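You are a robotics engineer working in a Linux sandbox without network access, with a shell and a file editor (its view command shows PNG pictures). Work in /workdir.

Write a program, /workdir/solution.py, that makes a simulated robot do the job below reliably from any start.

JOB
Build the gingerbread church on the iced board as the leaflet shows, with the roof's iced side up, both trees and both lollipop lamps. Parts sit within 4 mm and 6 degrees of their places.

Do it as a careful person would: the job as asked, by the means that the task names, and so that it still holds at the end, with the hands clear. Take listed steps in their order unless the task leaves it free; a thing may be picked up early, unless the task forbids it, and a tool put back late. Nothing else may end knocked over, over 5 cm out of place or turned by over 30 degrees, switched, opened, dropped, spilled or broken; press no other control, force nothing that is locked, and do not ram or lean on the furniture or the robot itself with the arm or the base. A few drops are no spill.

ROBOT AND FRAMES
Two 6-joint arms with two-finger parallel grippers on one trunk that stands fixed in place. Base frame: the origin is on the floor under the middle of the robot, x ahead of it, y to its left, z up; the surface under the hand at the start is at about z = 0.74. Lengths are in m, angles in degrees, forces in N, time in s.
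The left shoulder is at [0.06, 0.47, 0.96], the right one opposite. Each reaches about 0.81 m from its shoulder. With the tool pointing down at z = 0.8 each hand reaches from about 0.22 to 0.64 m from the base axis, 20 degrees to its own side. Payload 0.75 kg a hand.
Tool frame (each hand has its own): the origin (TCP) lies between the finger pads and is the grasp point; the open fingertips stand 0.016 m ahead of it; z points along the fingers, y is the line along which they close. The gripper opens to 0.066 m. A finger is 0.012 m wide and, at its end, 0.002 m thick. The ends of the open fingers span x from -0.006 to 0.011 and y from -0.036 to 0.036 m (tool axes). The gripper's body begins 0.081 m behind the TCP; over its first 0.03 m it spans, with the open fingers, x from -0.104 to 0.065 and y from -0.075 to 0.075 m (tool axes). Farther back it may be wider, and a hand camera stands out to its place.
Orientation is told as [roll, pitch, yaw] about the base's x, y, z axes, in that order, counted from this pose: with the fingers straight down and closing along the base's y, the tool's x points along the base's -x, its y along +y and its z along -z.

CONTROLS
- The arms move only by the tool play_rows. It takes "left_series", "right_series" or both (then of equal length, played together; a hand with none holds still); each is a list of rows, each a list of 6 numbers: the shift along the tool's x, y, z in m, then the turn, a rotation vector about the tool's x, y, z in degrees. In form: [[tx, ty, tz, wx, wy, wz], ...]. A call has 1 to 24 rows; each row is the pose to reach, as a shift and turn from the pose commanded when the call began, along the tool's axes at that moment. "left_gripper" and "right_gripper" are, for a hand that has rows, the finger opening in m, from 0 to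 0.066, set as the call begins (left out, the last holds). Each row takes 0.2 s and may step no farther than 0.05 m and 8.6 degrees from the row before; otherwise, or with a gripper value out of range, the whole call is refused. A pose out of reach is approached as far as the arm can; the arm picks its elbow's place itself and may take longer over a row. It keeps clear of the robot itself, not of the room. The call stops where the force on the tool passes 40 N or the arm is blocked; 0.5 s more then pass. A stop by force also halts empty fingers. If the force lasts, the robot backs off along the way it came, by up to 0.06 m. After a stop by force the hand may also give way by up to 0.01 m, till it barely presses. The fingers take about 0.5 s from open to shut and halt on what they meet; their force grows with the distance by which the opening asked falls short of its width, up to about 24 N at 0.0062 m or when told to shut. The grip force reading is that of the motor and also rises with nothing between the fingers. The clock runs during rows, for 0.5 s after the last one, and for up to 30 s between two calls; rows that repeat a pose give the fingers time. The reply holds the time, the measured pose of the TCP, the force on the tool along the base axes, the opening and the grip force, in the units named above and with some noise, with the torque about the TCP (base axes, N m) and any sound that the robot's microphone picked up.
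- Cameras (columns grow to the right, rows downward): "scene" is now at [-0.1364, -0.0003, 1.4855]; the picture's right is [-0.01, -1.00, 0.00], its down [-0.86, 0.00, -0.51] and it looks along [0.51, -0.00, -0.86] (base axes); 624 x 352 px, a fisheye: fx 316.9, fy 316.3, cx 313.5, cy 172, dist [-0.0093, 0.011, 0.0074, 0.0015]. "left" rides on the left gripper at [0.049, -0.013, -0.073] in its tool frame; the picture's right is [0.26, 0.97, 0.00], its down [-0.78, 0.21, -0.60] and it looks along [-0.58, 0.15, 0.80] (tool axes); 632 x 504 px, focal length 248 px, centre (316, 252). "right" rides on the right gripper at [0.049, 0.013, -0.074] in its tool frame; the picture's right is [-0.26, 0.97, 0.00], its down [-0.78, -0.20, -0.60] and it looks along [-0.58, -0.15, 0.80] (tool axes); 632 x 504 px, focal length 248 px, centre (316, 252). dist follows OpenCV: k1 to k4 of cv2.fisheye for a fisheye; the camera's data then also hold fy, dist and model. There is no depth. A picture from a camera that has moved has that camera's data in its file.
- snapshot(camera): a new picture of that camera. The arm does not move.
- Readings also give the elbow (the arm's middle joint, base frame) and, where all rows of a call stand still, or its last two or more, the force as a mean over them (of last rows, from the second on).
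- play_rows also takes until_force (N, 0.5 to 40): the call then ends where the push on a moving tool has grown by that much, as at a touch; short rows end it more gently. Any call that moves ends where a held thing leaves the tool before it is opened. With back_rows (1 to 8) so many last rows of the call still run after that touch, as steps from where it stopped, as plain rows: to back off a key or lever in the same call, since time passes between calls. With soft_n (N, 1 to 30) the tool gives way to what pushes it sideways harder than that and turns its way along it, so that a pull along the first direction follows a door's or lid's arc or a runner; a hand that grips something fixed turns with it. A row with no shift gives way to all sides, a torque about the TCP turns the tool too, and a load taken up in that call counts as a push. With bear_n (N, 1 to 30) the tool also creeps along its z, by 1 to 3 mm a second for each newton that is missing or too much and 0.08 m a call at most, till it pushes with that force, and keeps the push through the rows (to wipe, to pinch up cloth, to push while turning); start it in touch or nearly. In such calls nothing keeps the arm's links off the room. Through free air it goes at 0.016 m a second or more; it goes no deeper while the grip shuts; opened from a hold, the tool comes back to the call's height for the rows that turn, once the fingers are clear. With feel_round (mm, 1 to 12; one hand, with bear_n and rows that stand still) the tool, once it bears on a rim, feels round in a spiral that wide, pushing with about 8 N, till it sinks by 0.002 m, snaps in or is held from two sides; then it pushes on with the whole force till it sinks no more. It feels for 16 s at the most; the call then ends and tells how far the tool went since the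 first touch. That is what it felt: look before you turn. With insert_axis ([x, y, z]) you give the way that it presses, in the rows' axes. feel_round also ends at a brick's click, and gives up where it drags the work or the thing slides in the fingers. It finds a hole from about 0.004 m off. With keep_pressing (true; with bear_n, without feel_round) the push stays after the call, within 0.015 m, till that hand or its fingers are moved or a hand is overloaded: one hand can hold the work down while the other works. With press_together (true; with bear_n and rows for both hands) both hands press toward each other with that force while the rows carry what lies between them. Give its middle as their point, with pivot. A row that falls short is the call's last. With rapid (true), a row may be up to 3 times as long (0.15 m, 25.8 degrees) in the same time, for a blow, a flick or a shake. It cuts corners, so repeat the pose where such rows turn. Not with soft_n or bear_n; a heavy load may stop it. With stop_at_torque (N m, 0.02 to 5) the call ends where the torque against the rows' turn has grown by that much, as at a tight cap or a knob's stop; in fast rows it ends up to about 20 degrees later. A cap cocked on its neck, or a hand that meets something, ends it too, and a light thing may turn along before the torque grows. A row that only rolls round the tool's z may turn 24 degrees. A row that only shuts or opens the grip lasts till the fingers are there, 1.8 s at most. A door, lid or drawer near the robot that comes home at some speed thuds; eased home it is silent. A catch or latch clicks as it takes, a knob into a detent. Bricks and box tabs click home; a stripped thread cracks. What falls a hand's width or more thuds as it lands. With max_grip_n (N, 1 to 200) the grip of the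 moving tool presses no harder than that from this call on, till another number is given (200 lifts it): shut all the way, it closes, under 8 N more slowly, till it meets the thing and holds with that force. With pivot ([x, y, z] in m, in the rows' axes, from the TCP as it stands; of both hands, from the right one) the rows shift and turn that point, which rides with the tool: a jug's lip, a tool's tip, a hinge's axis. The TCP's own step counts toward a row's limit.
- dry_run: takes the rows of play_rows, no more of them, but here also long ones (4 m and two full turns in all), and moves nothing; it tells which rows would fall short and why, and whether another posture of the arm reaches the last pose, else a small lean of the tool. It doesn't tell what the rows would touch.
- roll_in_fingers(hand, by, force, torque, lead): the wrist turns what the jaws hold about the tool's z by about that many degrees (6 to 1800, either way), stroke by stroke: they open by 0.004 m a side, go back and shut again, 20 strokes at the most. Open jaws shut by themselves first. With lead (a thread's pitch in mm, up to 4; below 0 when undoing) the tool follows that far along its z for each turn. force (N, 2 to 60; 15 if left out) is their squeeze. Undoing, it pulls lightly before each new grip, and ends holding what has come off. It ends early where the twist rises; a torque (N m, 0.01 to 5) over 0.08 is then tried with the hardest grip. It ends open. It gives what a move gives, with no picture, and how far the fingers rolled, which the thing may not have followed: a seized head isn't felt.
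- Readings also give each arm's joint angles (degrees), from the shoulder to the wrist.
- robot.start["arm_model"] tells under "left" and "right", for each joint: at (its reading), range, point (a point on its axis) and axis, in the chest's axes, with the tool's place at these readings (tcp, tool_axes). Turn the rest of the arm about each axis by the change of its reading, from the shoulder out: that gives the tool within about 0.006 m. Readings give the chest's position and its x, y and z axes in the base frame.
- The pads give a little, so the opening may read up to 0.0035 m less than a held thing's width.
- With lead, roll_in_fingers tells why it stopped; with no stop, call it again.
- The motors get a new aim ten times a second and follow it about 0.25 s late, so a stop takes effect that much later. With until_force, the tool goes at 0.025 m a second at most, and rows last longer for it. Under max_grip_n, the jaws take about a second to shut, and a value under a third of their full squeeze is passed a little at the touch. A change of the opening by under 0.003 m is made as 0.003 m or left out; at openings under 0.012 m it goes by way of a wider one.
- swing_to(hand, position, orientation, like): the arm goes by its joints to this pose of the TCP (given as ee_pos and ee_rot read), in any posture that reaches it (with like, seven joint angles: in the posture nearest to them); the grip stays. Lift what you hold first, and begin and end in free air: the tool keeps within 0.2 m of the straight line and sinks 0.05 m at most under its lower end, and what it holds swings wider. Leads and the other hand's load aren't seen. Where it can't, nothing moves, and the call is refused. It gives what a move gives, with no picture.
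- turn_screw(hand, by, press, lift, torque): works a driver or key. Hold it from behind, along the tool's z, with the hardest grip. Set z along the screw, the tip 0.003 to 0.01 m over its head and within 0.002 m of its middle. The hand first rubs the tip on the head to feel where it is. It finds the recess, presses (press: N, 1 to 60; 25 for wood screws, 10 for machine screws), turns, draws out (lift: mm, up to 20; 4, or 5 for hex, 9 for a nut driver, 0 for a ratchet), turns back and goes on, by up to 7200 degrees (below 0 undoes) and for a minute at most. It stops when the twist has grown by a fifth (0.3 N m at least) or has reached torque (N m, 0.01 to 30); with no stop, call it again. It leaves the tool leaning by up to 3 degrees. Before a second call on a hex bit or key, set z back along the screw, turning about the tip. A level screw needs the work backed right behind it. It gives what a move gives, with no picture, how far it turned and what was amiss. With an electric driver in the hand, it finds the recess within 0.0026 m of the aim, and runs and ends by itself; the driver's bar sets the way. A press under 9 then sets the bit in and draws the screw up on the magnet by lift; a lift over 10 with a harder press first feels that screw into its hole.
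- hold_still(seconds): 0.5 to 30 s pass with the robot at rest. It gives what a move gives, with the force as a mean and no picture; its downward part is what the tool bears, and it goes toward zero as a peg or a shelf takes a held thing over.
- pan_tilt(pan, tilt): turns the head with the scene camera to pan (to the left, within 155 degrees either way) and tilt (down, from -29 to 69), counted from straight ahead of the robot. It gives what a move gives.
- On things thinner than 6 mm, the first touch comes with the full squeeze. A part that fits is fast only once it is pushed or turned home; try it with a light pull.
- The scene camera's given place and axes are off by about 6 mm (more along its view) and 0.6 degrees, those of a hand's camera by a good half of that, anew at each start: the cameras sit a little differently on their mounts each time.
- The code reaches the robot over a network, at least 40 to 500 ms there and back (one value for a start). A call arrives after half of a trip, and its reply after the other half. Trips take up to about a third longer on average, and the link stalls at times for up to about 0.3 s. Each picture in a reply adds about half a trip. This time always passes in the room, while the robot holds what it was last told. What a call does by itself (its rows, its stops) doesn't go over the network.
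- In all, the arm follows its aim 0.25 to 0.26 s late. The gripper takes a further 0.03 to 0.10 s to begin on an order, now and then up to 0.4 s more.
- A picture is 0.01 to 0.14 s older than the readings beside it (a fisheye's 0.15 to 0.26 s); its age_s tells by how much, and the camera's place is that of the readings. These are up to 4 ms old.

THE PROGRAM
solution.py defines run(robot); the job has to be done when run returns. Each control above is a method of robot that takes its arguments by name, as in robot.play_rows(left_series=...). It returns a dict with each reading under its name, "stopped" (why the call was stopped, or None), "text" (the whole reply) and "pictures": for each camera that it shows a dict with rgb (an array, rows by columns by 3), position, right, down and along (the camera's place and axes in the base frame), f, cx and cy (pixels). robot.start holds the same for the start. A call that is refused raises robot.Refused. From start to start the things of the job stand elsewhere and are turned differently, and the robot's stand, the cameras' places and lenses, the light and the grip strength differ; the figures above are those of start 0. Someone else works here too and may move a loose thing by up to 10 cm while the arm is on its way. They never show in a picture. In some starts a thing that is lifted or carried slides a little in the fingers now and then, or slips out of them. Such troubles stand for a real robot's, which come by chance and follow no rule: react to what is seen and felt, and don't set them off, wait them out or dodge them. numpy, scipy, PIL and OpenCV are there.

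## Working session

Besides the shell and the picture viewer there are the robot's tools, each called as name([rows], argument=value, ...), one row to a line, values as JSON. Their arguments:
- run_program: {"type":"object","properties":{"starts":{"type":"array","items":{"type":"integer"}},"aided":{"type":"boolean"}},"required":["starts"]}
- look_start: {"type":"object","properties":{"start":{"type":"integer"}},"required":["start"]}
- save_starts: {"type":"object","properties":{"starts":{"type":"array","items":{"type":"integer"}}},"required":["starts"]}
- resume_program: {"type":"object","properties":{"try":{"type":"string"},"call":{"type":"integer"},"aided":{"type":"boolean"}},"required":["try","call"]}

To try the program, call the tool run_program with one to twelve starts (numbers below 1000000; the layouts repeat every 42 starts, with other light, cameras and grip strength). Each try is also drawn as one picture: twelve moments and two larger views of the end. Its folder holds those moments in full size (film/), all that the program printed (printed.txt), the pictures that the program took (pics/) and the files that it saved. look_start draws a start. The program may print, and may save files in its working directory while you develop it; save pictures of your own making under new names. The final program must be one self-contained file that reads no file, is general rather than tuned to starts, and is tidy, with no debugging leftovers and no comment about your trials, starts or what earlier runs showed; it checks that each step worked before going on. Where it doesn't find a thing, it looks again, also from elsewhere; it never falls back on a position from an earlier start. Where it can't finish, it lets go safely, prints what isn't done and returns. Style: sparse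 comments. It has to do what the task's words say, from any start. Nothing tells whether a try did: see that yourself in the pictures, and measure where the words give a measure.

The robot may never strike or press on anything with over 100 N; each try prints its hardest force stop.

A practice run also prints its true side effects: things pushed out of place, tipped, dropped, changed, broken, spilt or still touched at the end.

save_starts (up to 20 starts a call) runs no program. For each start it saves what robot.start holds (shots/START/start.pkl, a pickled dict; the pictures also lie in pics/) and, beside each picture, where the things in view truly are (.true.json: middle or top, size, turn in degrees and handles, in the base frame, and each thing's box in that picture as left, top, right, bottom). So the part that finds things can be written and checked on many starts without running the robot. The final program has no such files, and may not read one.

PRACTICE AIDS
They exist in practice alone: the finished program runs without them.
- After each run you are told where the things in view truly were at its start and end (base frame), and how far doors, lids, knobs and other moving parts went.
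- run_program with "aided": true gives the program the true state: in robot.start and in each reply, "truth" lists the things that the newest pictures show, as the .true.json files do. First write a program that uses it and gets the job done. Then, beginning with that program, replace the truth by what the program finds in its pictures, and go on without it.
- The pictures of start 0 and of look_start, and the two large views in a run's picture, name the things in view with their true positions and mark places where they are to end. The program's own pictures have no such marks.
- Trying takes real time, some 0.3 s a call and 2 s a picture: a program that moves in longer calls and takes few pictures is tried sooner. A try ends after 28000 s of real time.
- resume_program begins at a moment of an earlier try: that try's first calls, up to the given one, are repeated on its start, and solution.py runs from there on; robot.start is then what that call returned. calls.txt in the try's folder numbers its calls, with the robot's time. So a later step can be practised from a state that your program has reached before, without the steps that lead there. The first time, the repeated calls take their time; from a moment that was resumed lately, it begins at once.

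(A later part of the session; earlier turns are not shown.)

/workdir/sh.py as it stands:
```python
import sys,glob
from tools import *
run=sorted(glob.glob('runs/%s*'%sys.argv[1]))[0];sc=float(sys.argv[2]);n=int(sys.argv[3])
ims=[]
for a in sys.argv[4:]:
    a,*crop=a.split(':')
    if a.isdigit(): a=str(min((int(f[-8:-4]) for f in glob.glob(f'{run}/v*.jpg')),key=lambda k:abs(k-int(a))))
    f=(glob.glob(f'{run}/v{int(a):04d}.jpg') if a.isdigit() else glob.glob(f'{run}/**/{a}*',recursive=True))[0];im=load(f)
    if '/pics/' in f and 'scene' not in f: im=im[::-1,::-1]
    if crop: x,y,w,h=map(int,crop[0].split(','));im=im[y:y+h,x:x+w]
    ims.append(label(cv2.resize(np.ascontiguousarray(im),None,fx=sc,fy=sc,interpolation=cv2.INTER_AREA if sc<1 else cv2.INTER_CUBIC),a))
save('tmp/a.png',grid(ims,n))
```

```bash
cd /workdir && cat src/h_sight.py; cat dbg.py
```

```text
# ---------------------------------------------------------------- finding things

RACKS = {
    'left tray': [(kind, shift(x, y)) for kind, x, ys in (('nave wall', 0, (0, 66)), ('gable', 0, (134, 200)),
                                                          ('roof panel', -170, (134, 200))) for y in ys]
                 + [('candy cane', shift(-170, 66, 13) @ turn('y', 90))],
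    'right tray': [(tier + kind, shift(x, -y)) for kind, x in ((' tower wall', 0), (' tree half', -115))
                   for tier, y in zip(('lower', 'lower', 'upper', 'upper'), RACK_PITCH)]
                  + [('cross', shift(-230, -185, 12) @ turn('z', 90))],
}
LOOSE = ('cap', 'spire', 'lollipop', 'lollipop')
RESTS = {'cap': [EYE], 'spire': [EYE, turn('y', 99)], 'lollipop': [turn('y', 83), EYE],
         'candy cane': [turn('y', 90)]}
PLATE_RESTS = [turn('x', 90), turn('x', -90), EYE]
TELLTALE = {'spire': WAFFLE, 'lollipop': YELLOW, 'cross': YELLOW, 'candy cane': RED, 'lower tree half': GREEN,
            'upper tree half': GREEN}


def template(items):
    return (np.concatenate([apply(T, SHAPES[kind].core[:24]) for kind, T in items]),
            np.concatenate([SHAPES[kind].core_hue[:24] for kind, _ in items]))


def board_template():
    icing = np.stack(np.meshgrid(np.linspace(-124, 124, 13), np.linspace(-92, 92, 10), [0]), -1).reshape(-1, 3) * MM
    beads = SHAPES['board'].balls[1::2, :3]
    icing = icing[norm(icing[:, None] - beads).min(1) > 13 * MM]
    return np.r_[icing, beads], np.r_[np.full(len(icing), BLUE), np.full(len(beads), WHITE)]


class Sight(Routes):
    """Takes pictures, picks viewpoints and searches for things."""

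    def __init__(self, robot):
        super().__init__(robot)
        world = self.world
        self.neck = Body(world, 'neck', None, EYE, spread(0, 0))
        self.head = Body(world, 'camera', self.neck, EYE, spread(0.6, (5, 5, 9)))
        self.board, *self.trays = (Body(world, kind, None, EYE, spread(0, 0)) for kind in ('board', *RACKS))
        self.parts = [Body(world, kind, tray, T, spread((0.5, 0.2, 5 if kind == 'cross' else 0.4), (0.7, 0.3, 0.3)))
                      for tray in self.trays for kind, T in RACKS[tray.kind]]
        self.parts += [Body(world, kind, None, EYE, spread(0, 0)) for kind in LOOSE]
        self.things = [self.board, *self.trays, *self.parts]
        for b in self.things:
            b.known = False
        self.gains, self.roughly_known = {}, set()
        self.lens = {side: Picture(robot.start['pictures'][side], np.ones(3)) for side in SIDES}

    def picture(self, name, camera):
        data = self.robot.snapshot(camera=name)['pictures'][name]
        if name == 'scene':
            self.neck.local = read_camera(data)
        else:
            hand = self.hands[SIDES.index(name)]
            hand.read(read_camera(data) @ inv(hand.mount))
        if name not in self.gains:
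            self.gains[name] = Picture(data, np.ones(3)).balance(camera.pose)
        return Picture(data, self.gains[name])

    def look(self, hand, suspects=()):
        """Takes a picture and fits what is near; the suspects may have slid or been pushed."""
        picture, eye = self.picture(hand.side, hand.camera), hand.camera.pose[:3, 3]
        near = [b for b in self.things if norm(b.middle - eye) < 380 * MM and not {b, b.parent} & self.roughly_known]
        saved = self.world.save()
        self.world.absorb(picture, hand.camera, [b for b in self.things if b in suspects or b in near])
        if not self.surveyed and self.world.agreement() < World.GOOD - 0.05:
            self.world.load(saved)
            return None
        for body in suspects:
            if body.seen > 25 and body.fit < World.GOOD:
                if body.parent in [h.tool for h in self.hands]:
                    self.world.refit(picture, hand.camera, body, spread((1.5, 7, 1.5), (4, 0.5, 4)), body.parent.pose)
                else:
                    sigma = spread(3, 4) if body in self.parts else level(3, 8)
                    self.world.refit(picture, hand.camera, body, sigma, moved(EYE, body.middle))
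        for body in self.things:
            if body.seen > 40:
                body.strikes = 0 if body.fit > World.GOOD else body.strikes + (body.fit < World.FAIR)
        return picture

    def find_big(self, picture, body):
        """Searches the head camera's picture for the board or a tray with what stands in its racks."""
        standing = [(b.kind, b.local) for b in self.parts if b.parent is body]
        if body is self.board:
            points = [np.concatenate(column) for column in zip(board_template(), *[template([item]) for item in standing])]
            T, spans = shift(450, 50, 750), (250, 400, 180)
        else:
            points, T, spans = template(standing), shift(500, 300 if body is self.trays[0] else -100, 748), (220, 330, 36)
        for steps, blur in (((12, 12, 9), 3), ((4, 4, 3), 1.5), ((1.5, 1.5, 1), 1)):
            score, T = picture.sweep(self.head.pose, *points, T, spans, steps, blur)
            spans = 1.5 * np.array(steps)
        if body is self.board:
            score, T = max((picture.sweep(self.head.pose, *points, T @ turn('z', a), (8, 8, 3), (2, 2, 1), 1) for a in (0, 180)),
                           key=lambda found: found[0])
        if score < 0.25:
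            return False
        self.world.attach(body, None, T, level(2.5, 14))
        self.roughly_known.add(body)  # A glimpse of its corner would be matched wrongly.
        for b in self.parts:
            b.known |= b.parent is body
        return True

    def hunt(self, body, picture, camera):
        """Tries resting poses at each unexplained patch of the body's colour. Returns whether one fitted."""
        world, shape, eye = self.world, body.shape, camera.pose
        hue, body.known = TELLTALE.get(body.kind, BROWN), False
        count, labels, stats, _ = cv2.connectedComponentsWithStats((picture.hue_map(hue, 1) > 0.6).astype(np.uint8))
        scenery, guesses = world.scenery(eye), []
        for k in 1 + np.argsort(-stats[1:, 4])[:30]:
            if stats[k, 4] < 12:
                break
            rays = picture.rays(eye, self.rng.permutation(np.argwhere(labels == k)[:, ::-1])[:300])
            rays = rays[np.isin(scenery.hue[scenery.cast(rays)[1]], (ANY, WOOD, BLUE, WHITE))]
            if len(rays) < max(10, min(stats[k, 4], 300) / 4) or rays[:, 2].mean() > -0.2:
                continue
            for rest in RESTS.get(body.kind, PLATE_RESTS):
                anchor = apply(rest, shape.core[shape.core_hue == hue].mean(0))
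                height = TABLE + 5 * MM + anchor[2] - apply(rest, shape.corners)[:, 2].min()
                spot = eye[:3, 3] + rays.mean(0) * (height - eye[2, 3]) / rays[:, 2].mean()
                if 0.15 < spot[0] < 0.75 and abs(spot[1]) < 0.85 and norm(spot - eye[:3, 3]) < 0.45:
                    points, step = apply(rest, shape.core) - anchor, 1 + shape.radius / MM / 20
                    score, T = picture.sweep(eye, points, shape.core_hue, moved(EYE, spot), (4 * step, 4 * step, 180), (step, step, 4), 1)
                    guesses.append((score, T @ moved(rest, -anchor)))
        saved, best = world.save(), (0, None, 0)
        others = [b for b in self.parts if b.known]
        for score, T in sorted(guesses, key=lambda guess: -guess[0])[:4]:
            if score < 0.45:
                break
            for sigma in (spread((4, 4, 12), 4), spread((2, 2, 5), 2.5)):
                world.attach(body, camera, T, sigma, moved(EYE, apply(T, shape.middle)))
                world.update(picture, camera, [body], guess=world.coarse_step(picture, camera, [body]))
                T = body.pose
            evidence, core = (body.fit - 0.5) * body.seen, apply(T, shape.core)
            if body.fit > 0.58 and evidence > max(best[0], 8) and picture.shows(picture.pixels(eye, core)).all():
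                if all(np.mean(b.shape.distance(apply(inv(b.pose), core)) < MM) < 0.1 for b in others):
                    best = evidence, world.save(), body.fit
            world.load(saved)
        if best[1]:
            body.fit = best[2]
            world.load(best[1])
            world.detach(body)
            world.loosen(body, spread(3, 3), moved(EYE, body.middle))
        return body.known

    def viewpoints(self, hand, focus, distances, count, extra=(), elevations=(8, 70), room=15):
        """Free postures whose camera has the focus before or between the open fingers."""
        azimuth, elevation, roll, aim, distance = self.rng.uniform(*zip((0, 360), elevations, (0, 360), (4, 32), distances), (3000, 5)).T
        sight = Rotation.from_euler('ZYZ', np.c_[azimuth, 90 + elevation, roll], degrees=True)
        poses = np.tile(EYE, (len(aim), 1, 1))
        poses[:, :3, :3] = (sight * Rotation.from_rotvec(np.outer(aim, [0, DEG, 0]))).as_matrix()
        poses[:, :3, 3] = focus - sight.apply(np.outer(distance, [0, 0, MM])) - poses[:, :3, :3] @ hand.camera.local[:3, 3]
        qs, margins = hand.solve(poses)
        obstacles = self.obstacles(arms=[self.other(hand)], extra=extra)
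        free = (q for q in qs[margins > 5][:400] if obstacles.clearance(hand.skin(q, Hand.WIDE), reach=room + 1) > room)
        return list(itertools.islice(free, count))

    def best_views(self, hand, bodies, error, candidates):
        """Sorts postures by the variance that a picture of the bodies would leave in `error` (rows over the state)."""
        world, present, ranked = self.world, hand.joints.q, []
        G = np.concatenate([world.jacobian(b) for b in bodies])
        prior, cross = G @ world.P @ G.T, error @ world.P @ G.T
        for q in candidates:
            hand.joints.q = q - hand.joints.local
            found = world.outlines(self.lens[hand.side], hand.camera, bodies, 0)
            wobble = np.tile(adjoint(hand.camera.pose) * spread(0.15, 0.6), (len(bodies), 1))
            H = np.zeros_like(prior)
            for b, o in found.items():
                k = slice(6 * bodies.index(b), 6 * bodies.index(b) + 6)
                H[k, k] = (o.jacobian.T * o.trust * np.where(o.faint, 0.1, 0.7)) @ o.jacobian
            noise = wobble @ wobble.T + block_diag(*[sight_error(b, hand.camera.pose) for b in bodies])
            gain = np.linalg.solve(np.eye(len(H)) + H @ (prior + noise), H)
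            left = np.trace(error @ world.P @ error.T - cross @ gain @ cross.T)
            ranked.append(np.sqrt(max(left, 0)) * (1 + 0.05 * norm(hand.joints.q - present)))
        hand.joints.q = present
        return [candidates[k] for k in np.argsort(ranked)]

    def watch(self, hand, focus, bodies, error, distances=(140, 270), suspects=(), **limits):
        """Takes a picture from the most telling viewpoint that the arm can get to."""
        self.roughly_known -= set(bodies)
        for q in self.best_views(hand, bodies, error, self.viewpoints(hand, focus, distances, 24, **limits))[:4]:
            if self.travel(hand, q, Hand.WIDE):
                return self.look(hand, suspects)
        return None

    def error_rows(self, body, others, frame, levers):
        """Rows over the state: the body's error against the others, in mm, at a frame with these levers for turns."""
        J = self.world.jacobian(body) - np.mean([self.world.jacobian(b) for b in others], axis=0)
        return np.r_[levers, np.ones(3) / MM][:, None] * (adjoint(inv(frame)) @ J)

    def uncertainty(self, error):
        return np.sqrt(np.trace(error @ self.world.P @ error.T))
import pickle, time, traceback, base64, zlib, sys
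LOG = open('log.txt', 'w')
STOP_AFTER, STATE, SKIP = 99, None, ()
#OPTIONS
np.set_printoptions(suppress=True, linewidth=220, precision=2)


class Tap:
    def __init__(s, robot):
        s.robot, s.start, s.Refused, s.n, s.truth, s.clock, s.t0 = robot, robot.start, robot.Refused, 0, [], 0, time.time()

    def __getattr__(s, name):
        def call(**k):
            s.n += 1
            r = getattr(s.robot, name)(**k)
            s.truth, s.clock = r.get('truth', s.truth) if name == 'snapshot' else s.truth, r.get('clock', s.clock)
            if r['stopped'] or 'sound' in r or 'out of reach' in r['text']:
                say('!!', name, r['stopped'], r.get('sound'), [l for l in r['text'].split('\n') if not l.startswith(('left_', 'right_', 'chest', 'head', 'clock', 'left joints', 'right joints'))], r['left_ee_pos'], r['right_ee_pos'])
            return r
        return call


def say(*a):
    print('%4d %5.0f %4.0f' % (TAP.n, TAP.clock, time.time() - TAP.t0), *a, file=LOG, flush=True)


def six(T):
    d = logm(T)
    return '[%5.1f %5.1f %5.1f mm %5.1f %5.1f %5.1f deg]' % (*d[3:] / MM, *d[:3] / DEG)


def traced(name, show):
    inner = getattr(Builder, name)

    def outer(s, *a, **k):
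        t = time.time()
        try:
            r = inner(s, *a, **k)
        except Failed as e:
            say('FAILED in', name, e)
            raise
        text = show(s, r, *a, **k)
        if text:
            say(name, text, '(%.1fs)' % (time.time() - t) if time.time() - t > 4 else '')
        return r
    setattr(Builder, name, outer)


def show_look(s, picture, hand, *a, **k):
    if picture is None:
        return 'REJECTED %.2f' % s.world.agreement()
    seen = [b for b in s.things if b.seen]
    found = s.world.outlines(picture, hand.camera, seen, 3)
    im = cv2.resize(np.clip(picture.rgb, 0, 255).astype(np.uint8), None, fx=2, fy=2, interpolation=cv2.INTER_CUBIC)
    for o in found.values():
        for p, w in zip(o.pixels, o.match(np.zeros(len(o.hue)), 0.9)[1]):
            cv2.circle(im, tuple(((p * 2 + .5) * 16).round().astype(int)), 14, (0, 255, 255) if w > .4 else (255, 0, 255), -1, cv2.LINE_AA, 4)
    cv2.imwrite('v%04d.jpg' % TAP.n, im[::-1, ::-1, ::-1], [cv2.IMWRITE_JPEG_QUALITY, 80])
    short = lambda b: ''.join(w[:2] for w in b.kind.split()) + str(s.things.index(b))
    return hand.side[0] + ' ' + ' '.join('%s:%.0f/%d' % (short(b), 100 * b.fit, b.seen) for b in seen)


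def true_error(s, b):
    d = [(np.array(t['centre']) - b.middle, t.get('tilt'), t['yaw']) for t in TAP.truth if t['name'].split()[-1] == b.kind.split()[-1]]
    d = min(d, key=lambda x: norm(x[0])) if d else None
    return '%s tilt %s yaw %s' % ((d[0] / MM).round(1), d[1], d[2]) if d and norm(d[0]) < 0.05 else '-'


def checkpoint(s):
    W, ix = s.world, lambda b: None if b is None else s.world.bodies.index(b)
    state = dict(n=TAP.n, P=W.P, bodies=[(ix(b.parent), b.local, b.known) for b in W.bodies], parts=[ix(g.part) for g in ALL_GOALS],
                 hands=[({k: v for k, v in vars(h).items() if isinstance(v, (np.ndarray, int, float))}, ix(h.held), h.joints.q) for h in s.hands],
                 own={k: v for k, v in vars(s).items() if k in ('gains', 'leaflet_anchor', 'surveyed')},
                 start={**{k: v for k, v in TAP.start.items() if '_ee_' in k}, 'pictures': {c: {**p, 'rgb': p['rgb'].shape} if not isinstance(p['rgb'], tuple) else p for c, p in TAP.start['pictures'].items()}})
    for p in state['start']['pictures'].values():
        p['rgb'] = p['rgb'] if isinstance(p['rgb'], tuple) else p['rgb'].shape
    pickle.dump(state, open('state%04d.pkl' % TAP.n, 'wb'))
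    say('checkpoint', TAP.n)


def restore(s, state):
    W = s.world
    W.P, TAP.n = state['P'], state['n']
    for b, (parent, local, known) in zip(W.bodies, state['bodies']):
        b.parent, b.local, b.known = None if parent is None else W.bodies[parent], local, known
    for g, k in zip(ALL_GOALS, state['parts']):
        g.part = None if k is None else W.bodies[k]
    for h, (values, held, q) in zip(s.hands, state['hands']):
        vars(h).update({k: v for k, v in values.items() if np.shape(v) == np.shape(getattr(h, k))})
        h.held, h.joints.q = None if held is None else W.bodies[held], q
    vars(s).update(state['own'])


def part_off(s, hand):
    goal, release = s.now
    B, got = s.board.pose, hand.held.pose @ inv(release)
    want = B @ goal.target((got - B @ goal.target())[2, 3] / MM)
    return six(pose(B[:3, :3].T @ got[:3, :3] @ want[:3, :3].T @ B[:3, :3], B[:3, :3].T @ (got - want)[:3, 3]))


def show_line(s, ok, hand, T, *a, **k):
    e = pose((hand.tool.pose @ inv(T))[:3, :3], (hand.tool.pose - T)[:3, 3])
    extra = 'part ' + part_off(s, hand) if hand.held and getattr(s, 'now', None) else ''
    return '%s off %s f %s %s' % (hand.side[0], six(e), np.array(s.reply[hand.side + '_ft_force']), extra)


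inner_seat, inner_install = Builder.seat, Builder.install


def seat(s, goal, hand, release, **k):
    s.now = goal, release
    try:
        return inner_seat(s, goal, hand, release, **k)
    finally:
        s.now = None


def install(s, goal):
    k = ALL_GOALS.index(goal)
    checkpoint(s)
    if k >= STOP_AFTER:
        raise SystemExit
    say('=====', k, goal.kind)
    inner_install(s, goal)
    if goal.part:
        say('placed', k, goal.kind, six(inv(goal.at) @ goal.part.local), 'true-est', true_error(s, goal.part))


Builder.seat, Builder.install = seat, install
traced('look', show_look)
traced('line', show_line)
def show_sink(s, r, hand, mm):
    goal, release = s.now
    return 'part %s step %.1f f %s' % (part_off(s, hand), mm, np.array(s.reply[hand.side + '_ft_force']))


traced('sink', show_sink)
traced('peck', lambda s, r, goal, hand, place, top, bottom: '%s %s %s' % (goal.kind, top, 'through' if r else 'CAUGHT'))
traced('grip', lambda s, r, hand, opening, *a, **k: '%s %s -> %.1f %.1f N' % (hand.side[0], opening, hand.opening, hand.force))
traced('hunt', lambda s, r, b, *a, **k: '%s %s %.2f %s %s' % (b.kind, b.middle.round(3) * 1000, b.fit, b.pose[:3, 2], true_error(s, b)) if r else '')
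traced('plan', lambda s, r, part, goal: '' if not isinstance(part, Body) else 'NONE' if not r[0] else ' > '.join('%s %s dir %s' % (h.side[0], (G[:3, 3] / MM).round(0), G[:3, 2]) for h, G, w, at in r[0]) + ' release ' + six(r[1]) + ' cost %.1f' % r[2])
traced('take', lambda s, r, hand, part, G, w: '%s %s' % (part.kind, six(inv(G) @ inv(part.local))))
traced('survey', lambda s, r: ' '.join('\n   %s %s %s' % (h.side, h.joints.local / DEG, six(inv(h.mount) @ h.camera.local)) for h in s.hands) + ' '.join('\n   %s %s %s' % (b.kind, b.known, b.middle.round(4) * 1000) for b in [s.board] + s.parts[-4:]))
traced('confirm', lambda s, r, b, *a, **k: '%s %s true-est %s' % (b.kind, r, true_error(s, b)))
traced('straighten', lambda s, r, g: '%s %s' % (g.kind, g.part and six(inv(g.at) @ g.part.local)))
traced('anchor', lambda s, r, h, q: '%s adrift %s off %s' % (h.side, h.adrift, (h.joints.q - q) / DEG))
traced('calibrate', lambda s, r, *a: str(r))
traced('put_aside', lambda s, r, *a, **k: str(r))
traced('watch', lambda s, r, *a, **k: '' if r else 'NOVIEW')
traced('inspect', lambda s, r: 'done')
traced('seat', lambda s, r, *a, **k: '')
traced('lose', lambda s, r, b: b.kind)
traced('search', lambda s, r, b: b.kind)
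traced('measure_held', lambda s, r, hand, *a, **k: '%s in hand %s true-est %s' % (hand.held.kind, six(inv(hand.held.local)), true_error(s, hand.held)))
traced('carry', lambda s, r, *a: '')
traced('close_on', lambda s, r, *a: '')
traced('uncertainty', lambda s, r, e: '%.2f' % r)
traced('draw_board_near', lambda s, r: '%s %.1f' % (s.board.pose[:3, 3] * 1000, heading(s.board.pose)))


inner_follow, MOVES = Motion.follow, []


def follow(s, hand, path, *a, **k):
    q0 = hand.joints.q.copy()
    inner_follow(s, hand, path, *a, **k)
    if sys._getframe(1).f_code.co_name == 'peck':
        say('line', show_line(s, 0, hand, forward(hand.side, path[-1])))
    MOVES.append((TAP.n, hand.side, q0, np.array(path) - hand.joints.local, hand.command.copy(), hand.joints.q.copy(), hand.held and hand.held.kind))


Motion.follow = follow


def run(robot):
    global TAP, ALL_GOALS
    TAP = Tap(robot)
    state = STATE and pickle.loads(zlib.decompress(base64.b64decode(STATE)))
    if state:
        TAP.start = {**state['start'], 'pictures': {c: {**p, 'rgb': np.zeros(p['rgb'], np.uint8)} for c, p in state['start']['pictures'].items()}}
    builder = Builder(TAP)
    ALL_GOALS = list(builder.goals)
    builder.goals = [g for k, g in enumerate(ALL_GOALS) if k not in SKIP]
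    try:
        if state:
            restore(builder, state)
            builder.survey = builder.draw_board_near = lambda: None
        try:
            builder.build()
        except Failed as e:
            print('Giving up:', e)
        builder.finish()
        for k, g in enumerate(ALL_GOALS):
            if g.part:
                say('final', k, g.kind, six(inv(g.at) @ g.part.local), 'miss %.2f' % g.miss())
        if TAP.truth:
            for name in ('scene', 'left', 'right'):
                TAP.snapshot(camera=name)
                say('truth', name, TAP.truth)
    except SystemExit:
        pass
    except Exception:
        say(traceback.format_exc())
        print(traceback.format_exc()[-600:])
    pickle.dump(MOVES, open('moves.pkl', 'wb'))
    say('end', [h.joints.local / DEG for h in builder.hands])
    print('calls', TAP.n, 'real %.0f s' % (time.time() - TAP.t0), 'cpu %.0f' % time.process_time())
```

```bash
cd /workdir && tail -22 runs/060_start45/log.txt | cut -c1-220; wc -l runs/060_start45/log.txt; ls runs/060_start45 | tail -8
```

```text
 549  1490 1119 line l off [ -0.2  -0.0  -1.4 mm  -0.1  -0.1  -0.4 deg] f [-0.4  0.9 -3.6]  
 550  1490 1121 look r bo0:55/418 letr1:69/63 nawa3:84/63 caca9:68/57 lo21:64/99 lo22:71/106 
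 551  1490 1122 look l bo0:73/374 letr1:71/110 nawa3:83/14 nawa4:83/89 caca9:65/62 lo21:68/69 lo22:82/143 
 555  1505 1128 look l bo0:68/357 nawa3:78/178 caca9:66/121 lo21:73/94 lo22:78/127 
 555  1505 1128 uncertainty 1.22 
 555  1505 1128 confirm lollipop True true-est - (6.7s)
 555  1505 1128 RESULT 6 6 4 0.3 1.1 -0.5 -0.1 -0.3 -8.2 -2.1 -
 557  1509 1131 look l bo0:71/549 letr1:72/130 nawa3:80/73 ropa7:76/51 caca9:66/83 lo21:66/71 lo22:81/106 
 558  1512 1132 grip l 34 -> 34.8 0.0 N 
 559  1514 1132 line l off [ -0.6  -1.2   0.4 mm  -0.3   0.1  -0.0 deg] f [ 0.4 -1.6  2.5]  
 560  1517 1133 line l off [  0.2   0.0  -1.0 mm  -0.1   0.1   0.4 deg] f [-0.9  0.   1.8]  
 561  1520 1134 grip l 0 -> 14.8 2.9 N 
 561  1520 1134 take lollipop [ -0.9  -0.0   1.8 mm  -0.0   0.2  -0.0 deg] (5.7s)
 562  1520 1135 look l bo0:72/292 letr1:68/67 ropa7:81/52 caca9:69/40 lo21:60/50 lo22:77/126 
 565  1532 1144 look r bo0:66/312 nawa3:78/247 lo21:59/33 lo22:75/45 
 565  1532 1144 uncertainty 1.90 
 567  1538 1151 look r bo0:55/566 lo21:42/19 
 567  1538 1151 uncertainty 1.54 
 569  1544 1158 look r bo0:53/562 nawa3:77/40 lo21:32/30 
 569  1544 1158 FAILED in measure_held things do not look as expected around the held lollipop
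 569  1544 1158 PROBLEM things do not look as expected around the held lollipop
 571  1557 1163 end [array([ 0.88, -0.03,  0.04, -3.1 ,  0.97, -3.78]), array([-0.11,  0.3 , -0.12, -0.61,  2.25, -0.99])]
479 runs/060_start45/log.txt
v0550.jpg
v0551.jpg
v0555.jpg
v0557.jpg
v0562.jpg
v0565.jpg
v0567.jpg
v0569.jpg
```

```bash
cd /workdir && python3 sh.py 060_start45 0.6 2 562 565 567 569
```

```text
(no output)
```

View /workdir/tmp/a.png

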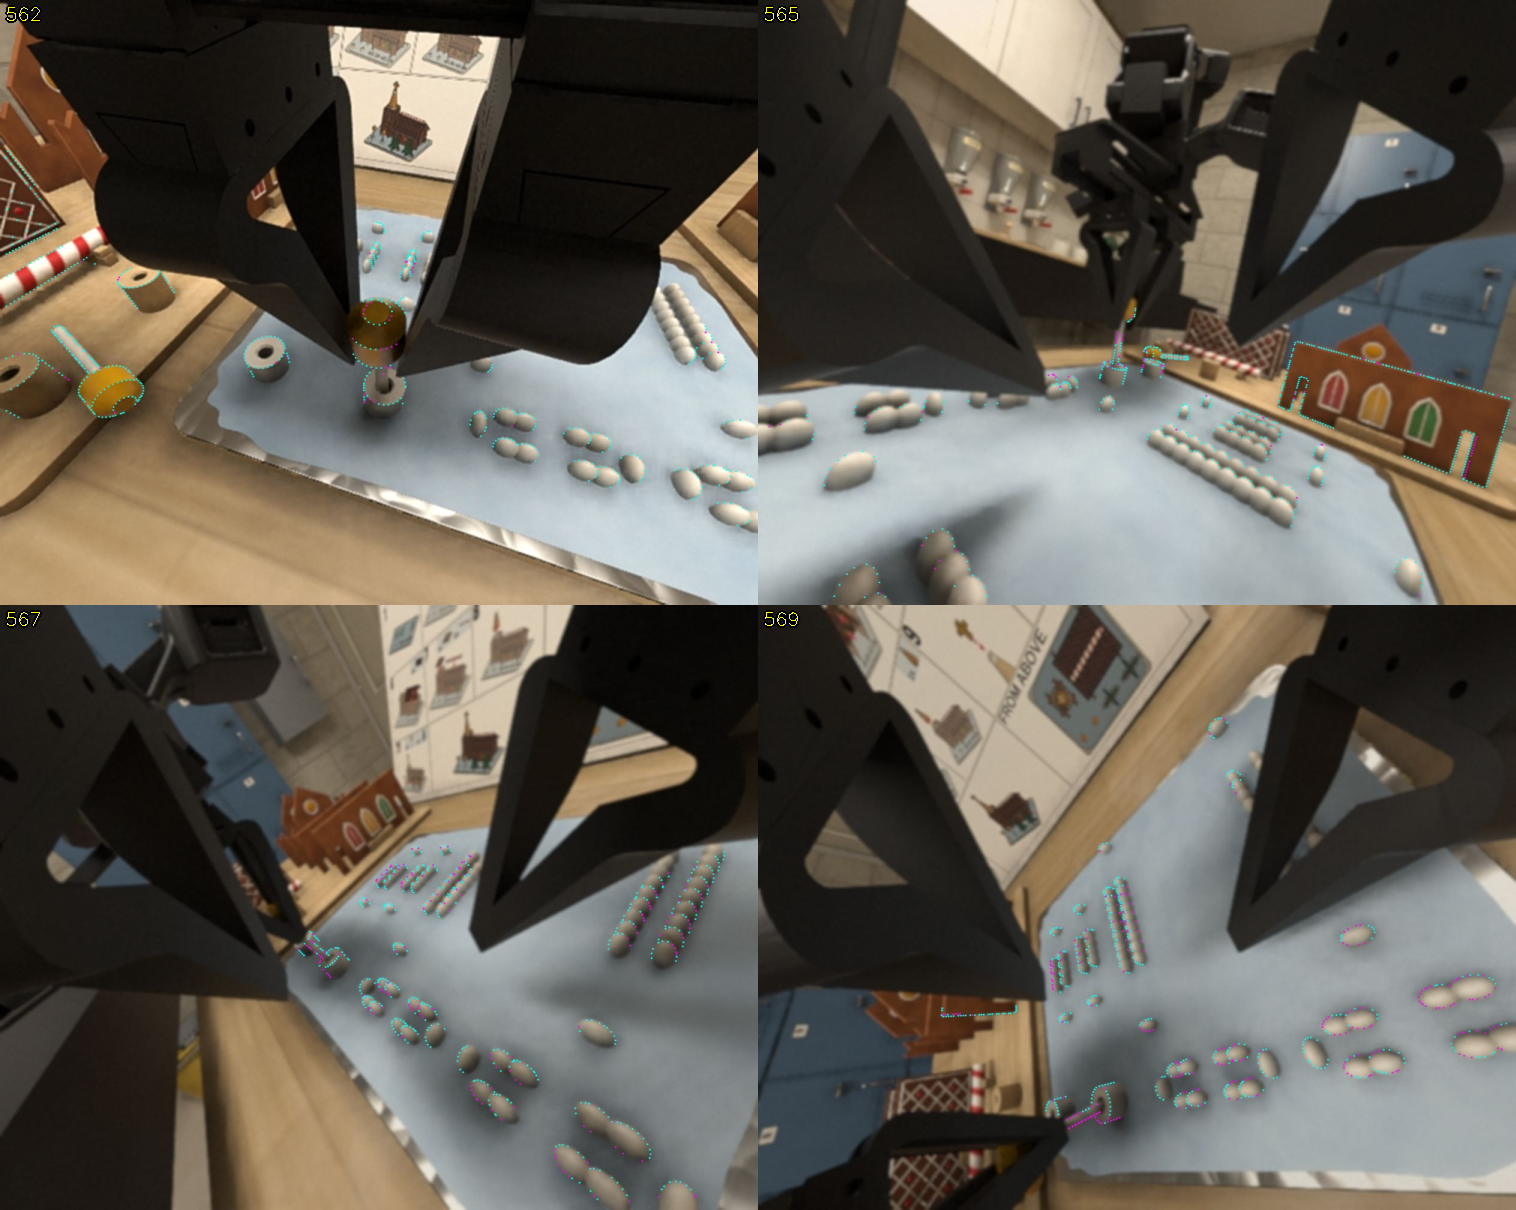

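```bash
cd /workdir && cat src/f_hand.py src/g_routes.py
```

```text
# ---------------------------------------------------------------- one arm

class Hand:
    """An arm with its calibration, its friction model and the pose last commanded."""

    RESIDUAL = spread(0.06, 0.35)
    WIDE, THIN = 66, 5

    def __init__(self, world, side, reply):
        self.world, self.side = world, side
        self.joints = Joints(world, side)
        self.tool = Body(world, 'tool', self.joints, EYE, self.RESIDUAL)
        self.mount = inv(read_tool(reply, side)) @ read_camera(reply['pictures'][side])
        self.camera = Body(world, 'camera', self.tool, self.mount, spread(0.5, (3, 3, 5)))
        self.joints.q = self.command = inverse(side, read_tool(reply, side))[0]
        self.held, self.width, self.opening, self.force, self.adrift = None, 0, self.WIDE, 0, False
        # Per joint, how far the command leads it: a constant, dry friction, sag by weight, friction by weight.
        self.lead = np.array([[0] * 6, [0.33, 0.03, 0.22, 0.1, 0.12, 0.28], [0, 1.35, 1.15, 5.5, 3.3, 2], [0, 0.78, 0.2, 1.5, 0.5, 0]]).T * DEG
        self.lead_P = np.array([np.diag((0.15 * row + [0.05 * DEG, 0.05 * DEG, 0, 0]) ** 2) for row in self.lead])
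        world.hands.append(self)

    @property
    def q(self):
        return self.joints.q + self.joints.local

    def read(self, tool):
        travel = apart(forward(self.side, self.joints.q), tool)
        self.joints.q = inverse(self.side, tool)[0]
        self.world.fade(self.tool, np.exp(-(travel[0] / 150 + travel[1] / 40)), self.RESIDUAL)

    def empty(self, width):
        """Whether the shut fingers' readings rule out a thing this wide between them."""
        return self.force < 0.8 if width < self.THIN else self.opening < max(width - 6.5, 0.5)

    def solve(self, T):
        return inverse(self.side, T @ inv(self.tool.local))

    def arm(self, q):
        return list(zip((UPPER_ARM_SHAPE, FOREARM_SHAPE), links(self.side, q)[1:]))

    def placed(self):
        return self.arm(self.q) + gripper(self.tool.pose, self.opening)

    def skin(self, q, opening=None, loaded=True):
        frames = links(self.side, q)
        parts = [(UPPER_ARM_SHAPE.skin[5:], frames[1]), (FOREARM_SHAPE.skin, frames[2]),
                 (gripper_skin(round(opening or self.opening)), frames[5] @ self.tool.local)]
        if self.held and loaded:
            parts.append((self.held.shape.skin, frames[5] @ self.tool.local @ self.held.local))
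        return np.concatenate([placed_skin(*p) for p in parts])

    def lead_terms(self, q, direction):
        load = weight_torques(self.side, q)
        return np.c_[np.ones(6), direction, load, direction * np.abs(load)]

    def learn(self, direction, travel):
        """Updates the friction model of the joints that have just slid to a stop."""
        self.lead_P[:, 0, 0] += (0.01 * DEG) ** 2
        for j in np.nonzero(direction * travel > 0.3 * DEG)[0]:
            h, P = self.lead_terms(self.joints.q, direction)[j], self.lead_P[j]
            gain = P @ h / (h @ P @ h + (0.2 * DEG) ** 2)
            self.lead[j] += gain * np.clip(self.command[j] - self.joints.q[j] - h @ self.lead[j], -0.4 * DEG, 0.4 * DEG)
            P -= np.outer(gain, h @ P)


def eased(count):
    """Progress from 0 to 1 in steps of at most 1 / count, slower at both ends."""
    steps = np.r_[0.3, 0.65, np.ones(max(0, int(np.ceil(count - 2.05)))), 0.65, 0.3, 0.15] if count > 1 else np.array([0.6, 0.4])
    return np.cumsum(steps) / steps.sum()


def between(A, B, t):
    return pose(A[:3, :3] @ expm(t * logm(inv(A) @ B))[:3, :3], A[:3, 3] + t * (B[:3, 3] - A[:3, 3]))


class Motion:
    """Plays joint paths as rows and keeps the readings."""

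    def __init__(self, robot):
        self.robot, self.world, self.reply = robot, World(), robot.start
        self.hands = [Hand(self.world, side, robot.start) for side in SIDES]

    def other(self, hand):
        return self.hands[hand is self.hands[0]]

    def holder(self, part):
        return next((hand for hand in self.hands if hand.held is part), None)

    def note(self, reply):
        self.reply = reply
        for hand in self.hands:
            hand.read(read_tool(reply, hand.side))
            hand.opening, hand.force = reply[hand.side + '_opening'] / MM, reply[hand.side + '_gripper_force']

    def anchor(self, hand, q):
        """An absolute move, after which the commanded pose is known."""
        hand.command, hand.adrift = q + dot(hand.lead_terms(q, np.zeros(6)), hand.lead), True
        T = forward(hand.side, hand.command)
        angles = Rotation.from_matrix((T @ DOWN)[:3, :3]).as_euler('xyz', degrees=True)
        like = np.insert(q * READING_SIGN[hand.side] / DEG, 2, 0)
        with contextlib.suppress(self.robot.Refused):
            self.note(self.robot.swing_to(hand=hand.side, position=T[:3, 3].tolist(), orientation=angles.tolist(), like=like.tolist()))
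            hand.adrift = bool(self.reply['stopped'])

    def play(self, hand, commands, opening=None, **options):
        if opening is not None:
            options[hand.side + '_gripper'] = float(opening * MM)
        for k in range(0, len(commands), 24):
            chunk, origin = commands[k:k + 24], inv(forward(hand.side, hand.command))
            twists = [logm(origin @ forward(hand.side, q)) for q in chunk]
            rows = [np.r_[t[3:], t[:3] / DEG].tolist() for t in twists]
            try:
                self.note(self.robot.play_rows(**{hand.side + '_series': rows}, **options))
                trouble = self.reply['stopped'] or ('out of reach' if 'out of reach' in self.reply['text'] else None)
            except self.robot.Refused as refusal:
                trouble = str(refusal)
            if trouble:
                self.anchor(hand, hand.joints.q)
                raise Failed('the %s arm stopped: %s' % (hand.side, trouble))
            hand.command = chunk[-1]

    def follow(self, hand, path, hold=1, **options):
        """Plays true joint angles, leading each joint by its sag and by its drag the way it is going."""
        path = np.array([hand.q, *path]) - hand.joints.local
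        direction, commands, turning = np.zeros(6), [], path[0].copy()
        for k in range(1, len(path)):
            ahead = path[min(k + 1, len(path) - 1)] - path[k - 1]
            new = np.where(np.abs(ahead) > 0.02 * DEG, np.sign(ahead), direction)
            turning, direction = np.where(new != direction, path[k - 1], turning), new
            commands.append(path[k] + dot(hand.lead_terms(path[k], direction), hand.lead))
        self.play(hand, commands + commands[-1:] * hold, **options)
        hand.learn(direction, hand.joints.q - turning)

    def joint_path(self, hand, corners, pace):
        path = []
        for a, b in zip([hand.q] + corners, corners):
            poses = [forward(hand.side, a + t * (b - a)) for t in np.linspace(0, 1, 7)]
            mm, degrees = 6 * np.max([apart(A, B) for A, B in zip(poses, poses[1:])], axis=0)
            path += [a + t * (b - a) for t in eased(max(mm / pace, max(degrees, np.abs(b - a).max() / DEG) / 7))]
        return path

    def line_path(self, hand, A, B, pace):
        mm, degrees = apart(A, B)
        path, margin = hand.solve(np.array([between(A, B, t) for t in eased(max(mm / pace, degrees / 4))]))
        if margin.min() < -5 or np.abs(np.diff([hand.q, *path], axis=0)).max() > 25 * DEG:
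            raise Failed('a straight move is out of reach')
        return list(path)

    def line(self, hand, T, pace=12, **options):
        self.follow(hand, self.line_path(hand, hand.tool.pose, T, pace), **options)

    def sink(self, hand, mm):
        """Goes on straight down with the lead unchanged, which is steadier than a new move."""
        self.play(hand, list(hand.command - hand.q + self.line_path(hand, hand.tool.pose, shift(z=-mm) @ hand.tool.pose, 2)))

    def grip(self, hand, opening, rows=2, **options):
        self.play(hand, [hand.command] * rows, opening, **options)


# ---------------------------------------------------------------- getting about

PLATFORM = Shape().box((500, 1400, 130), BLACK, shift(-45, 0, 705), step=900).done()
MAST = Shape().box((300, 400, 900), BLACK, shift(-180, 0, 800), step=900).done()
ARM_BASE = Shape().box((210, 210, 90), BLACK, shift(z=-135), step=900).box((110, 110, 70), BLACK, shift(z=-45), step=900).done()
TABLE_TOP = Shape().box((1000, 1800, 60), WOOD, shift(600, 0, 680), step=900).done()
LEAFLET = Shape().box((60, 520, 340), WHITE, shift(110, -220, -8) @ turn('y', 15) @ shift(30), step=900).done()
UNSEEN = Shape().box((400, 1400, 90), WOOD, shift(400, 0, 740), step=900).done()


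class Routes(Motion):
    """Moves through free air around everything that is known."""

    def __init__(self, robot):
        super().__init__(robot)
        self.rng = np.random.default_rng(0)
        self.leaflet_anchor, self.surveyed = None, False

    def home(self, hand):
        return inverse(hand.side, shift(370, 450 if hand.side == 'left' else -450, 1070) @ DOWN)[0]

    def obstacles(self, without=(), arms=(), extra=()):
        placed = self.world.placed(without) + [(PLATFORM, EYE), (MAST, EYE), (TABLE_TOP, EYE), *extra]
        placed += [(ARM_BASE, moved(EYE, SHOULDER[side])) for side in SIDES] + [s for hand in arms for s in hand.placed()]
        if self.leaflet_anchor is not None:
            placed.append((LEAFLET, self.leaflet_anchor))
        return Obstacles(placed + ([] if self.surveyed else [(UNSEEN, EYE)]))

    def route(self, hand, goal, margin):
        """Corners of a joint-space path; it may come as close as its two ends are only near them."""
        obstacles = self.obstacles([hand.held], [self.other(hand)])
        ends = [hand.q, goal]
        end_poses = [forward(hand.side, q) for q in ends]
        end_room = [obstacles.clearance(hand.skin(q), reach=margin) for q in ends]
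        if end_room[1] < 0:
            return None

        def free(q):
            T = forward(hand.side, q)
            need = min(margin, *(room - 1.5 + 0.12 * max(sum(apart(T, E)) - 15, 0) for E, room in zip(end_poses, end_room)))
            return joint_margin(q) > -8 and obstacles.clearance(hand.skin(q), reach=margin) >= need - 0.01

        @functools.cache
        def passable(i, j):
            a, b = nodes[i], nodes[j]
            count = int(np.abs(b - a) @ [0.55, 0.55, 0.4, 0.25, 0.25, 0.12] / (16 * MM)) + 2
            return all(free(a + t * (b - a)) for t in self.rng.permutation(np.arange(1, count + 1) / count))

        vias = [moved(T @ shift(z=-back), [0, 0, up * MM] + inward * MM * unit(SHOULDER[hand.side] - T[:3, 3]))
                for T in end_poses for back, up, inward in ((0, 45, 0), (45, 0, 0), (30, 110, 30), (0, 200, 70), (110, 30, 30))]
        qs, margins = inverse(hand.side, np.array(vias))
        raised = [np.r_[a[0], a[1] - up * DEG, a[2], b[3:]] for a in ends for up, b in ((10, a), (30, ends[0]), (30, ends[1]))]
        nodes = ends + list(qs[margins > 0]) + raised + [self.home(hand)]
        for _ in range(3):
            Q = np.array(nodes) * [1, 1, 1, 0.5, 0.6, 0.35]
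            lengths = norm(Q[:, None] - Q) + 0.12
            while True:
                before = shortest_path(lengths, indices=0, return_predecessors=True)[1]
                chain = [1]
                while before[chain[0]] >= 0:
                    chain.insert(0, int(before[chain[0]]))
                bad = next((edge for edge in zip(chain, chain[1:]) if not passable(*edge)), None)
                if not bad:
                    break
                lengths[bad] = lengths[bad[::-1]] = 0
            if len(chain) > 1:
                return [nodes[k] for k in chain[1:]]
            mixes = [nodes[a] + (nodes[b] - nodes[a]) * self.rng.random(6) - [0, 0.3, 0, 0, 0, 0] * self.rng.random(6)
                     for a, b in self.rng.integers(len(nodes), size=(24, 2))]
            nearby = [end + self.rng.normal(0, 9 * DEG, 6) for _ in range(12) for end in ends]
            for samples in (mixes, nearby):
                nodes += [q for q in np.clip(samples, LOWEST, HIGHEST) if free(q)][:8]
        return None

    def travel(self, hand, goal, opening=None):
        """Moves to true joint angles if there is a free way."""
        present, hand.opening = hand.opening, opening or hand.opening
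        corners = self.route(hand, goal, 22) or self.route(hand, goal, 10)
        hand.opening = present
        if corners:
            self.follow(hand, self.joint_path(hand, corners, 30 if hand.held else 42), opening=opening)
            if hand.adrift or apart(forward(hand.side, goal), forward(hand.side, hand.q))[0] > 8:
                self.anchor(hand, goal - hand.joints.local)
        return bool(corners)

    def go(self, hand, T, opening=None):
        goal, margin = hand.solve(T)
        if margin < -3 or not self.travel(hand, goal, opening):
            raise Failed('no free way for the %s arm' % hand.side)

    def park(self, hand):
        """Sends the arm home; the other one makes way first if it has to."""
        if np.abs(hand.q - self.home(hand)).max() > 4 * DEG and not self.travel(hand, self.home(hand)):
            self.travel(self.other(hand), self.home(self.other(hand)))
            self.go(hand, forward(hand.side, self.home(hand)))
```

```bash
cd /workdir && cat src/e_world.py
```

```text
# ---------------------------------------------------------------- the estimate of where everything is

def spread(degrees, mm):
    return np.r_[np.ones(3) * degrees * DEG, np.ones(3) * mm * MM]


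def level(degrees, mm, tilt=0.05, height=0.1):
    """The spread of a thing that rests on a level top."""
    return spread((tilt, tilt, degrees), (mm, mm, height))


def sight_error(body, eye):
    """The covariance that one picture leaves at best: little across the line of sight, more along it."""
    ray, radius, A = body.middle - eye[:3, 3], body.shape.radius, adjoint(moved(EYE, body.middle))
    depth, along = 0.2 * MM * min(norm(ray) / radius, 6), np.outer(unit(ray), unit(ray))
    tilt = depth / max(radius, 50 * MM)
    return A @ (block_diag(tilt ** 2 * (np.eye(3) - along), depth ** 2 * along) + np.diag(spread(0.08, 0.12) ** 2)) @ A.T


class Body:
    """Something with a pose relative to its parent, and six places in the world's covariance."""

    def __init__(self, world, kind, parent, local, sigma, shape=None):
        self.kind, self.parent, self.local, self.shape = kind, parent, local, shape or SHAPES.get(kind)
        self.slot = slice(6 * len(world.bodies), 6 * len(world.bodies) + 6)
        self.known, self.fit, self.seen, self.strikes = True, 0.0, 0, 0
        world.bodies.append(self)
        world.P = np.pad(world.P, (0, 6))
        world.loosen(self, sigma)

    @property
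    def pose(self):
        return self.parent.pose @ self.local if self.parent else self.local

    @property
    def middle(self):
        return apply(self.pose, self.shape.middle)

    def twists(self):
        return adjoint(self.pose)

    def nudged(self, local, step):
        return local @ expm(step)


class Joints(Body):
    """The tool pose as read, corrected by an offset per joint (kept in `local`)."""

    def __init__(self, world, side):
        super().__init__(world, 'joints', None, np.zeros(6), np.repeat([0.9, 3.5], 3) * DEG)
        self.side, self.q = side, np.zeros(6)

    @property
    def pose(self):
        return forward(self.side, self.q + self.local)

    def twists(self):
        return joint_twists(self.side, self.q + self.local)

    def nudged(self, local, step):
        return local + step


class World:
    """A Kalman filter over all poses, updated by fitting the shapes' edges to pictures."""

    FAIR, GOOD = 0.35, 0.5

    def __init__(self):
        self.bodies, self.hands, self.P = [], [], np.zeros((0, 0))

    def loosen(self, body, sigma, frame=None):
        """Adds a spread, given in the body's own axes or in those of the pose `frame`."""
        A = np.diag(sigma) if frame is None else adjoint(inv(body.pose) @ frame) * sigma
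        self.P[body.slot, body.slot] += A @ A.T

    def save(self):
        return self.P.copy(), [(b.parent, b.local, b.known) for b in self.bodies]

    def load(self, saved):
        self.P = saved[0].copy()
        for b, state in zip(self.bodies, saved[1]):
            b.parent, b.local, b.known = state

    def attach(self, body, parent, T, sigma, frame=None):
        """Forgets what was known of the body and puts it at the pose T."""
        body.parent, body.local, body.known = parent, inv(parent.pose) @ T if parent else T, True
        self.P[body.slot], self.P[:, body.slot] = 0, 0
        self.loosen(body, sigma, frame)

    def detach(self, body):
        """Lets the body stand by itself, keeping what ties its error to that of the others."""
        F = np.eye(len(self.P))
        F[body.slot] = adjoint(inv(body.pose)) @ self.jacobian(body)
        body.parent, body.local, self.P = None, body.pose, F @ self.P @ F.T

    def fade(self, body, keep, sigma):
        body.local = expm(keep * logm(body.local))
        self.P[body.slot] *= keep
        self.P[:, body.slot] *= keep
        self.loosen(body, sigma * np.sqrt(1 - keep ** 2))

    def jacobian(self, body):
        J = np.zeros((6, len(self.P)))
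        while body:
            J[:, body.slot], body = body.twists(), body.parent
        return J

    def covariance(self, body, seen_from):
        """Of the body's pose relative to another body, in its own axes."""
        J = adjoint(inv(body.pose)) @ (self.jacobian(body) - self.jacobian(seen_from))
        return J @ self.P @ J.T

    def placed(self, without=()):
        return [(b.shape, b.pose) for b in self.bodies if b.shape and b.known and b not in without]

    def scenery(self, eye):
        robot = [(s, T) for hand in self.hands for s, T in hand.placed() if s is not PALM_SHAPE or apart(T, eye)[0] > 120]
        return Scenery(self.placed() + robot, eye[:3, 3])

    def outlines(self, picture, camera, bodies, span):
        eye = camera.pose
        scenery = self.scenery(eye)
        found = {b: Outline(b.shape, b.pose, picture, eye, scenery) for b in bodies}
        found = {b: o for b, o in found.items() if len(o.hue) >= 10}
        for o in found.values() if span else ():
            o.search(picture, span)
        return found

    def doubt(self, body, camera, outline):
        """How far, in pixels, the outline may lie from where it is expected."""
        J = outline.jacobian @ (self.jacobian(body) - self.jacobian(camera))
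        return np.percentile(np.sqrt(np.abs(dot(J @ self.P, J))), 90)

    def absorb(self, picture, camera, bodies):
        """Updates by the sure bodies first, then by the others, leaving out those that don't fit."""
        for b in self.bodies:
            b.fit, b.seen = 0.0, 0
        waiting = [b for b in bodies if b.known]
        while found := self.outlines(picture, camera, waiting, 0):
            sure, saved = [b for b, o in found.items() if self.doubt(b, camera, o) < 3.5], self.save()
            group, least = (sure, self.FAIR) if sure else (list(found), self.GOOD - 0.05)
            guess = None if sure else self.coarse_step(picture, camera, group)
            while group:
                self.update(picture, camera, group, guess=guess)
                if all(b.fit > least for b in group):
                    break
                self.load(saved)
                group = [b for b in group if b.fit > least]
            waiting = [b for b in found if b not in (sure or group or found)]

    def agreement(self):
        """How well the last picture fitted as a whole."""
        return sum(b.fit * b.seen for b in self.bodies) / (sum(b.seen for b in self.bodies) + 10)

    def overlap(self, body, T, others):
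        """How deep, in mm, the body at the pose T would be in the others."""
        pairs = [pair for b in others for pair in ((b, body, inv(b.pose) @ T), (body, b, inv(T) @ b.pose))]
        return -min((a.shape.clearance(b.shape.skin, at, 1) for a, b, at in pairs), default=0)

    def refit(self, picture, camera, body, sigma, frame):
        """Looks farther afield for a body that doesn't fit; keeps the result only if it is possible and clearly better."""
        saved, before = self.save(), (body.fit, body.seen)
        others = [b for b in self.bodies if body.parent and body.parent in (b, b.parent) and b is not body and b.shape and b.known]
        limit = 1.6 + max(self.overlap(body, body.pose, others) - 1, 0)
        for scale in (0.4, 1, 2):
            self.loosen(body, scale * sigma, frame)
            self.update(picture, camera, [body], guess=self.coarse_step(picture, camera, [body]))
            better = body.fit > max(self.GOOD, before[0] + 0.12) and body.seen > 0.5 * before[1]
            if better and self.overlap(body, body.pose, others) < limit:
                return
            self.load(saved)
        body.fit, body.seen = before

    def update(self, picture, camera, bodies, spans=(7, 3), guess=None):
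        """Fits the bodies' edges; `guess` is a first step for the whole state. Returns the outlines used."""
        before = [b.local for b in self.bodies]
        step, P, found = np.zeros(len(self.P)) if guess is None else guess, self.P, {}
        for span in spans:
            self.restore(before, step)
            found = self.outlines(picture, camera, bodies, span)
            if not found:
                break
            G = np.concatenate([self.jacobian(b) - self.jacobian(camera) for b in found])
            prior, start = G @ self.P @ G.T, (G @ step).reshape(-1, 6)
            blocks = [slice(6 * k, 6 * k + 6) for k in range(len(found))]
            widths = []
            for (b, o), k in zip(found.items(), blocks):
                prior[k, k] += sight_error(b, camera.pose)
                widths.append(np.clip(1.5 * np.sqrt(dot(o.jacobian @ prior[k, k], o.jacobian)), 0.9, span / 2))
            twist = start
            for relax in (1, 1, 0.7, 0.5, 0.35, 0.2, 0) if span > 3 else (1, 0.5, 0, 0):
                H, g = np.zeros_like(prior), np.zeros(len(prior))
                for (b, o), k, width, t, t0 in zip(found.items(), blocks, widths, twist, start):
                    sigma = 0.9 + relax * (width - 0.9)
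                    target, o.weight = o.match(o.jacobian @ (t - t0), sigma)
                    weighted = o.jacobian.T * (o.weight * o.trust / sigma ** 2)
                    H[k, k], g[k] = weighted @ o.jacobian, weighted @ (target + o.jacobian @ t0)
                gain = np.linalg.solve(np.eye(len(g)) + H @ prior, np.c_[g, H])
                twist = (prior @ gain[:, 0]).reshape(-1, 6)
            PG = self.P @ G.T
            step, P = PG @ gain[:, 0], self.P - PG @ gain[:, 1:] @ PG.T
        self.restore(before, step)
        self.P = (P + P.T) / 2
        for b in bodies:
            b.fit, b.seen = (found[b].quality(), len(found[b].hue)) if b in found else (0.0, 0)
        return found

    def restore(self, locals_, step):
        for b, local in zip(self.bodies, locals_):
            b.local = b.nudged(local, step[b.slot])

    def coarse_step(self, picture, camera, bodies):
        """Draws states from the spread and homes in on those in which the outlines have their hues inside only."""
        found, rng = self.outlines(picture, camera, bodies, 0), np.random.default_rng(0)
        samples = [(b, o, k) for b, o in found.items() for k in np.nonzero(o.behind != o.hue)[0]]
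        if len(samples) < 10:
            return None
        samples = [samples[k] for k in rng.choice(len(samples), 260, p=share([len(o.hue) ** -0.5 for _, o, _ in samples]))]
        X, normal, hue = (np.array([getattr(o, name)[k] for _, o, k in samples]) for name in ('X', 'normal', 'hue'))
        values, vectors = np.linalg.eigh(self.P)
        root = vectors * np.sqrt(np.maximum(values, 0))
        twists = {b: ((self.jacobian(b) - self.jacobian(camera)) @ root).T for b in found}
        moves = np.concatenate([np.cross(twists[b][:, :3], o.X[k]) + twists[b][:, 3:] for b, o, k in samples], axis=1)
        modes = np.linalg.eigh(moves @ moves.T)[1][:, -min(6 * len(found), 9):].T
        moves, best = (modes @ moves).astype(np.float32), np.zeros((1, len(modes)))
        wide = int(np.clip(max(self.doubt(b, camera, o) for b, o in found.items()) / 5, 2.5, 6))
        for scale, blur, count in ((1.2, wide + 0.5, 700 * wide), (0.4, wide + 0.5, 400 * wide), (0.25, 2.5, 800),
                                   (0.15, 1.5, 600), (0.08, 1.5, 400), (0.05, 1, 300)):
            z = np.r_[best, best[rng.integers(len(best), size=count)] + scale * rng.standard_normal((count, len(modes)))]
            pixels, out = picture.pixels(camera.pose, X + (z @ moves).reshape(len(z), -1, 3)), (1 + 0.6 * blur) * normal
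            score = picture.hue_at(pixels - out, hue, blur) - picture.hue_at(pixels + out, hue, blur)
            best = z[np.argsort(0.002 * dot(z, z) - score.mean(1))[:12]]
        return root @ (best[0] @ modes)
```

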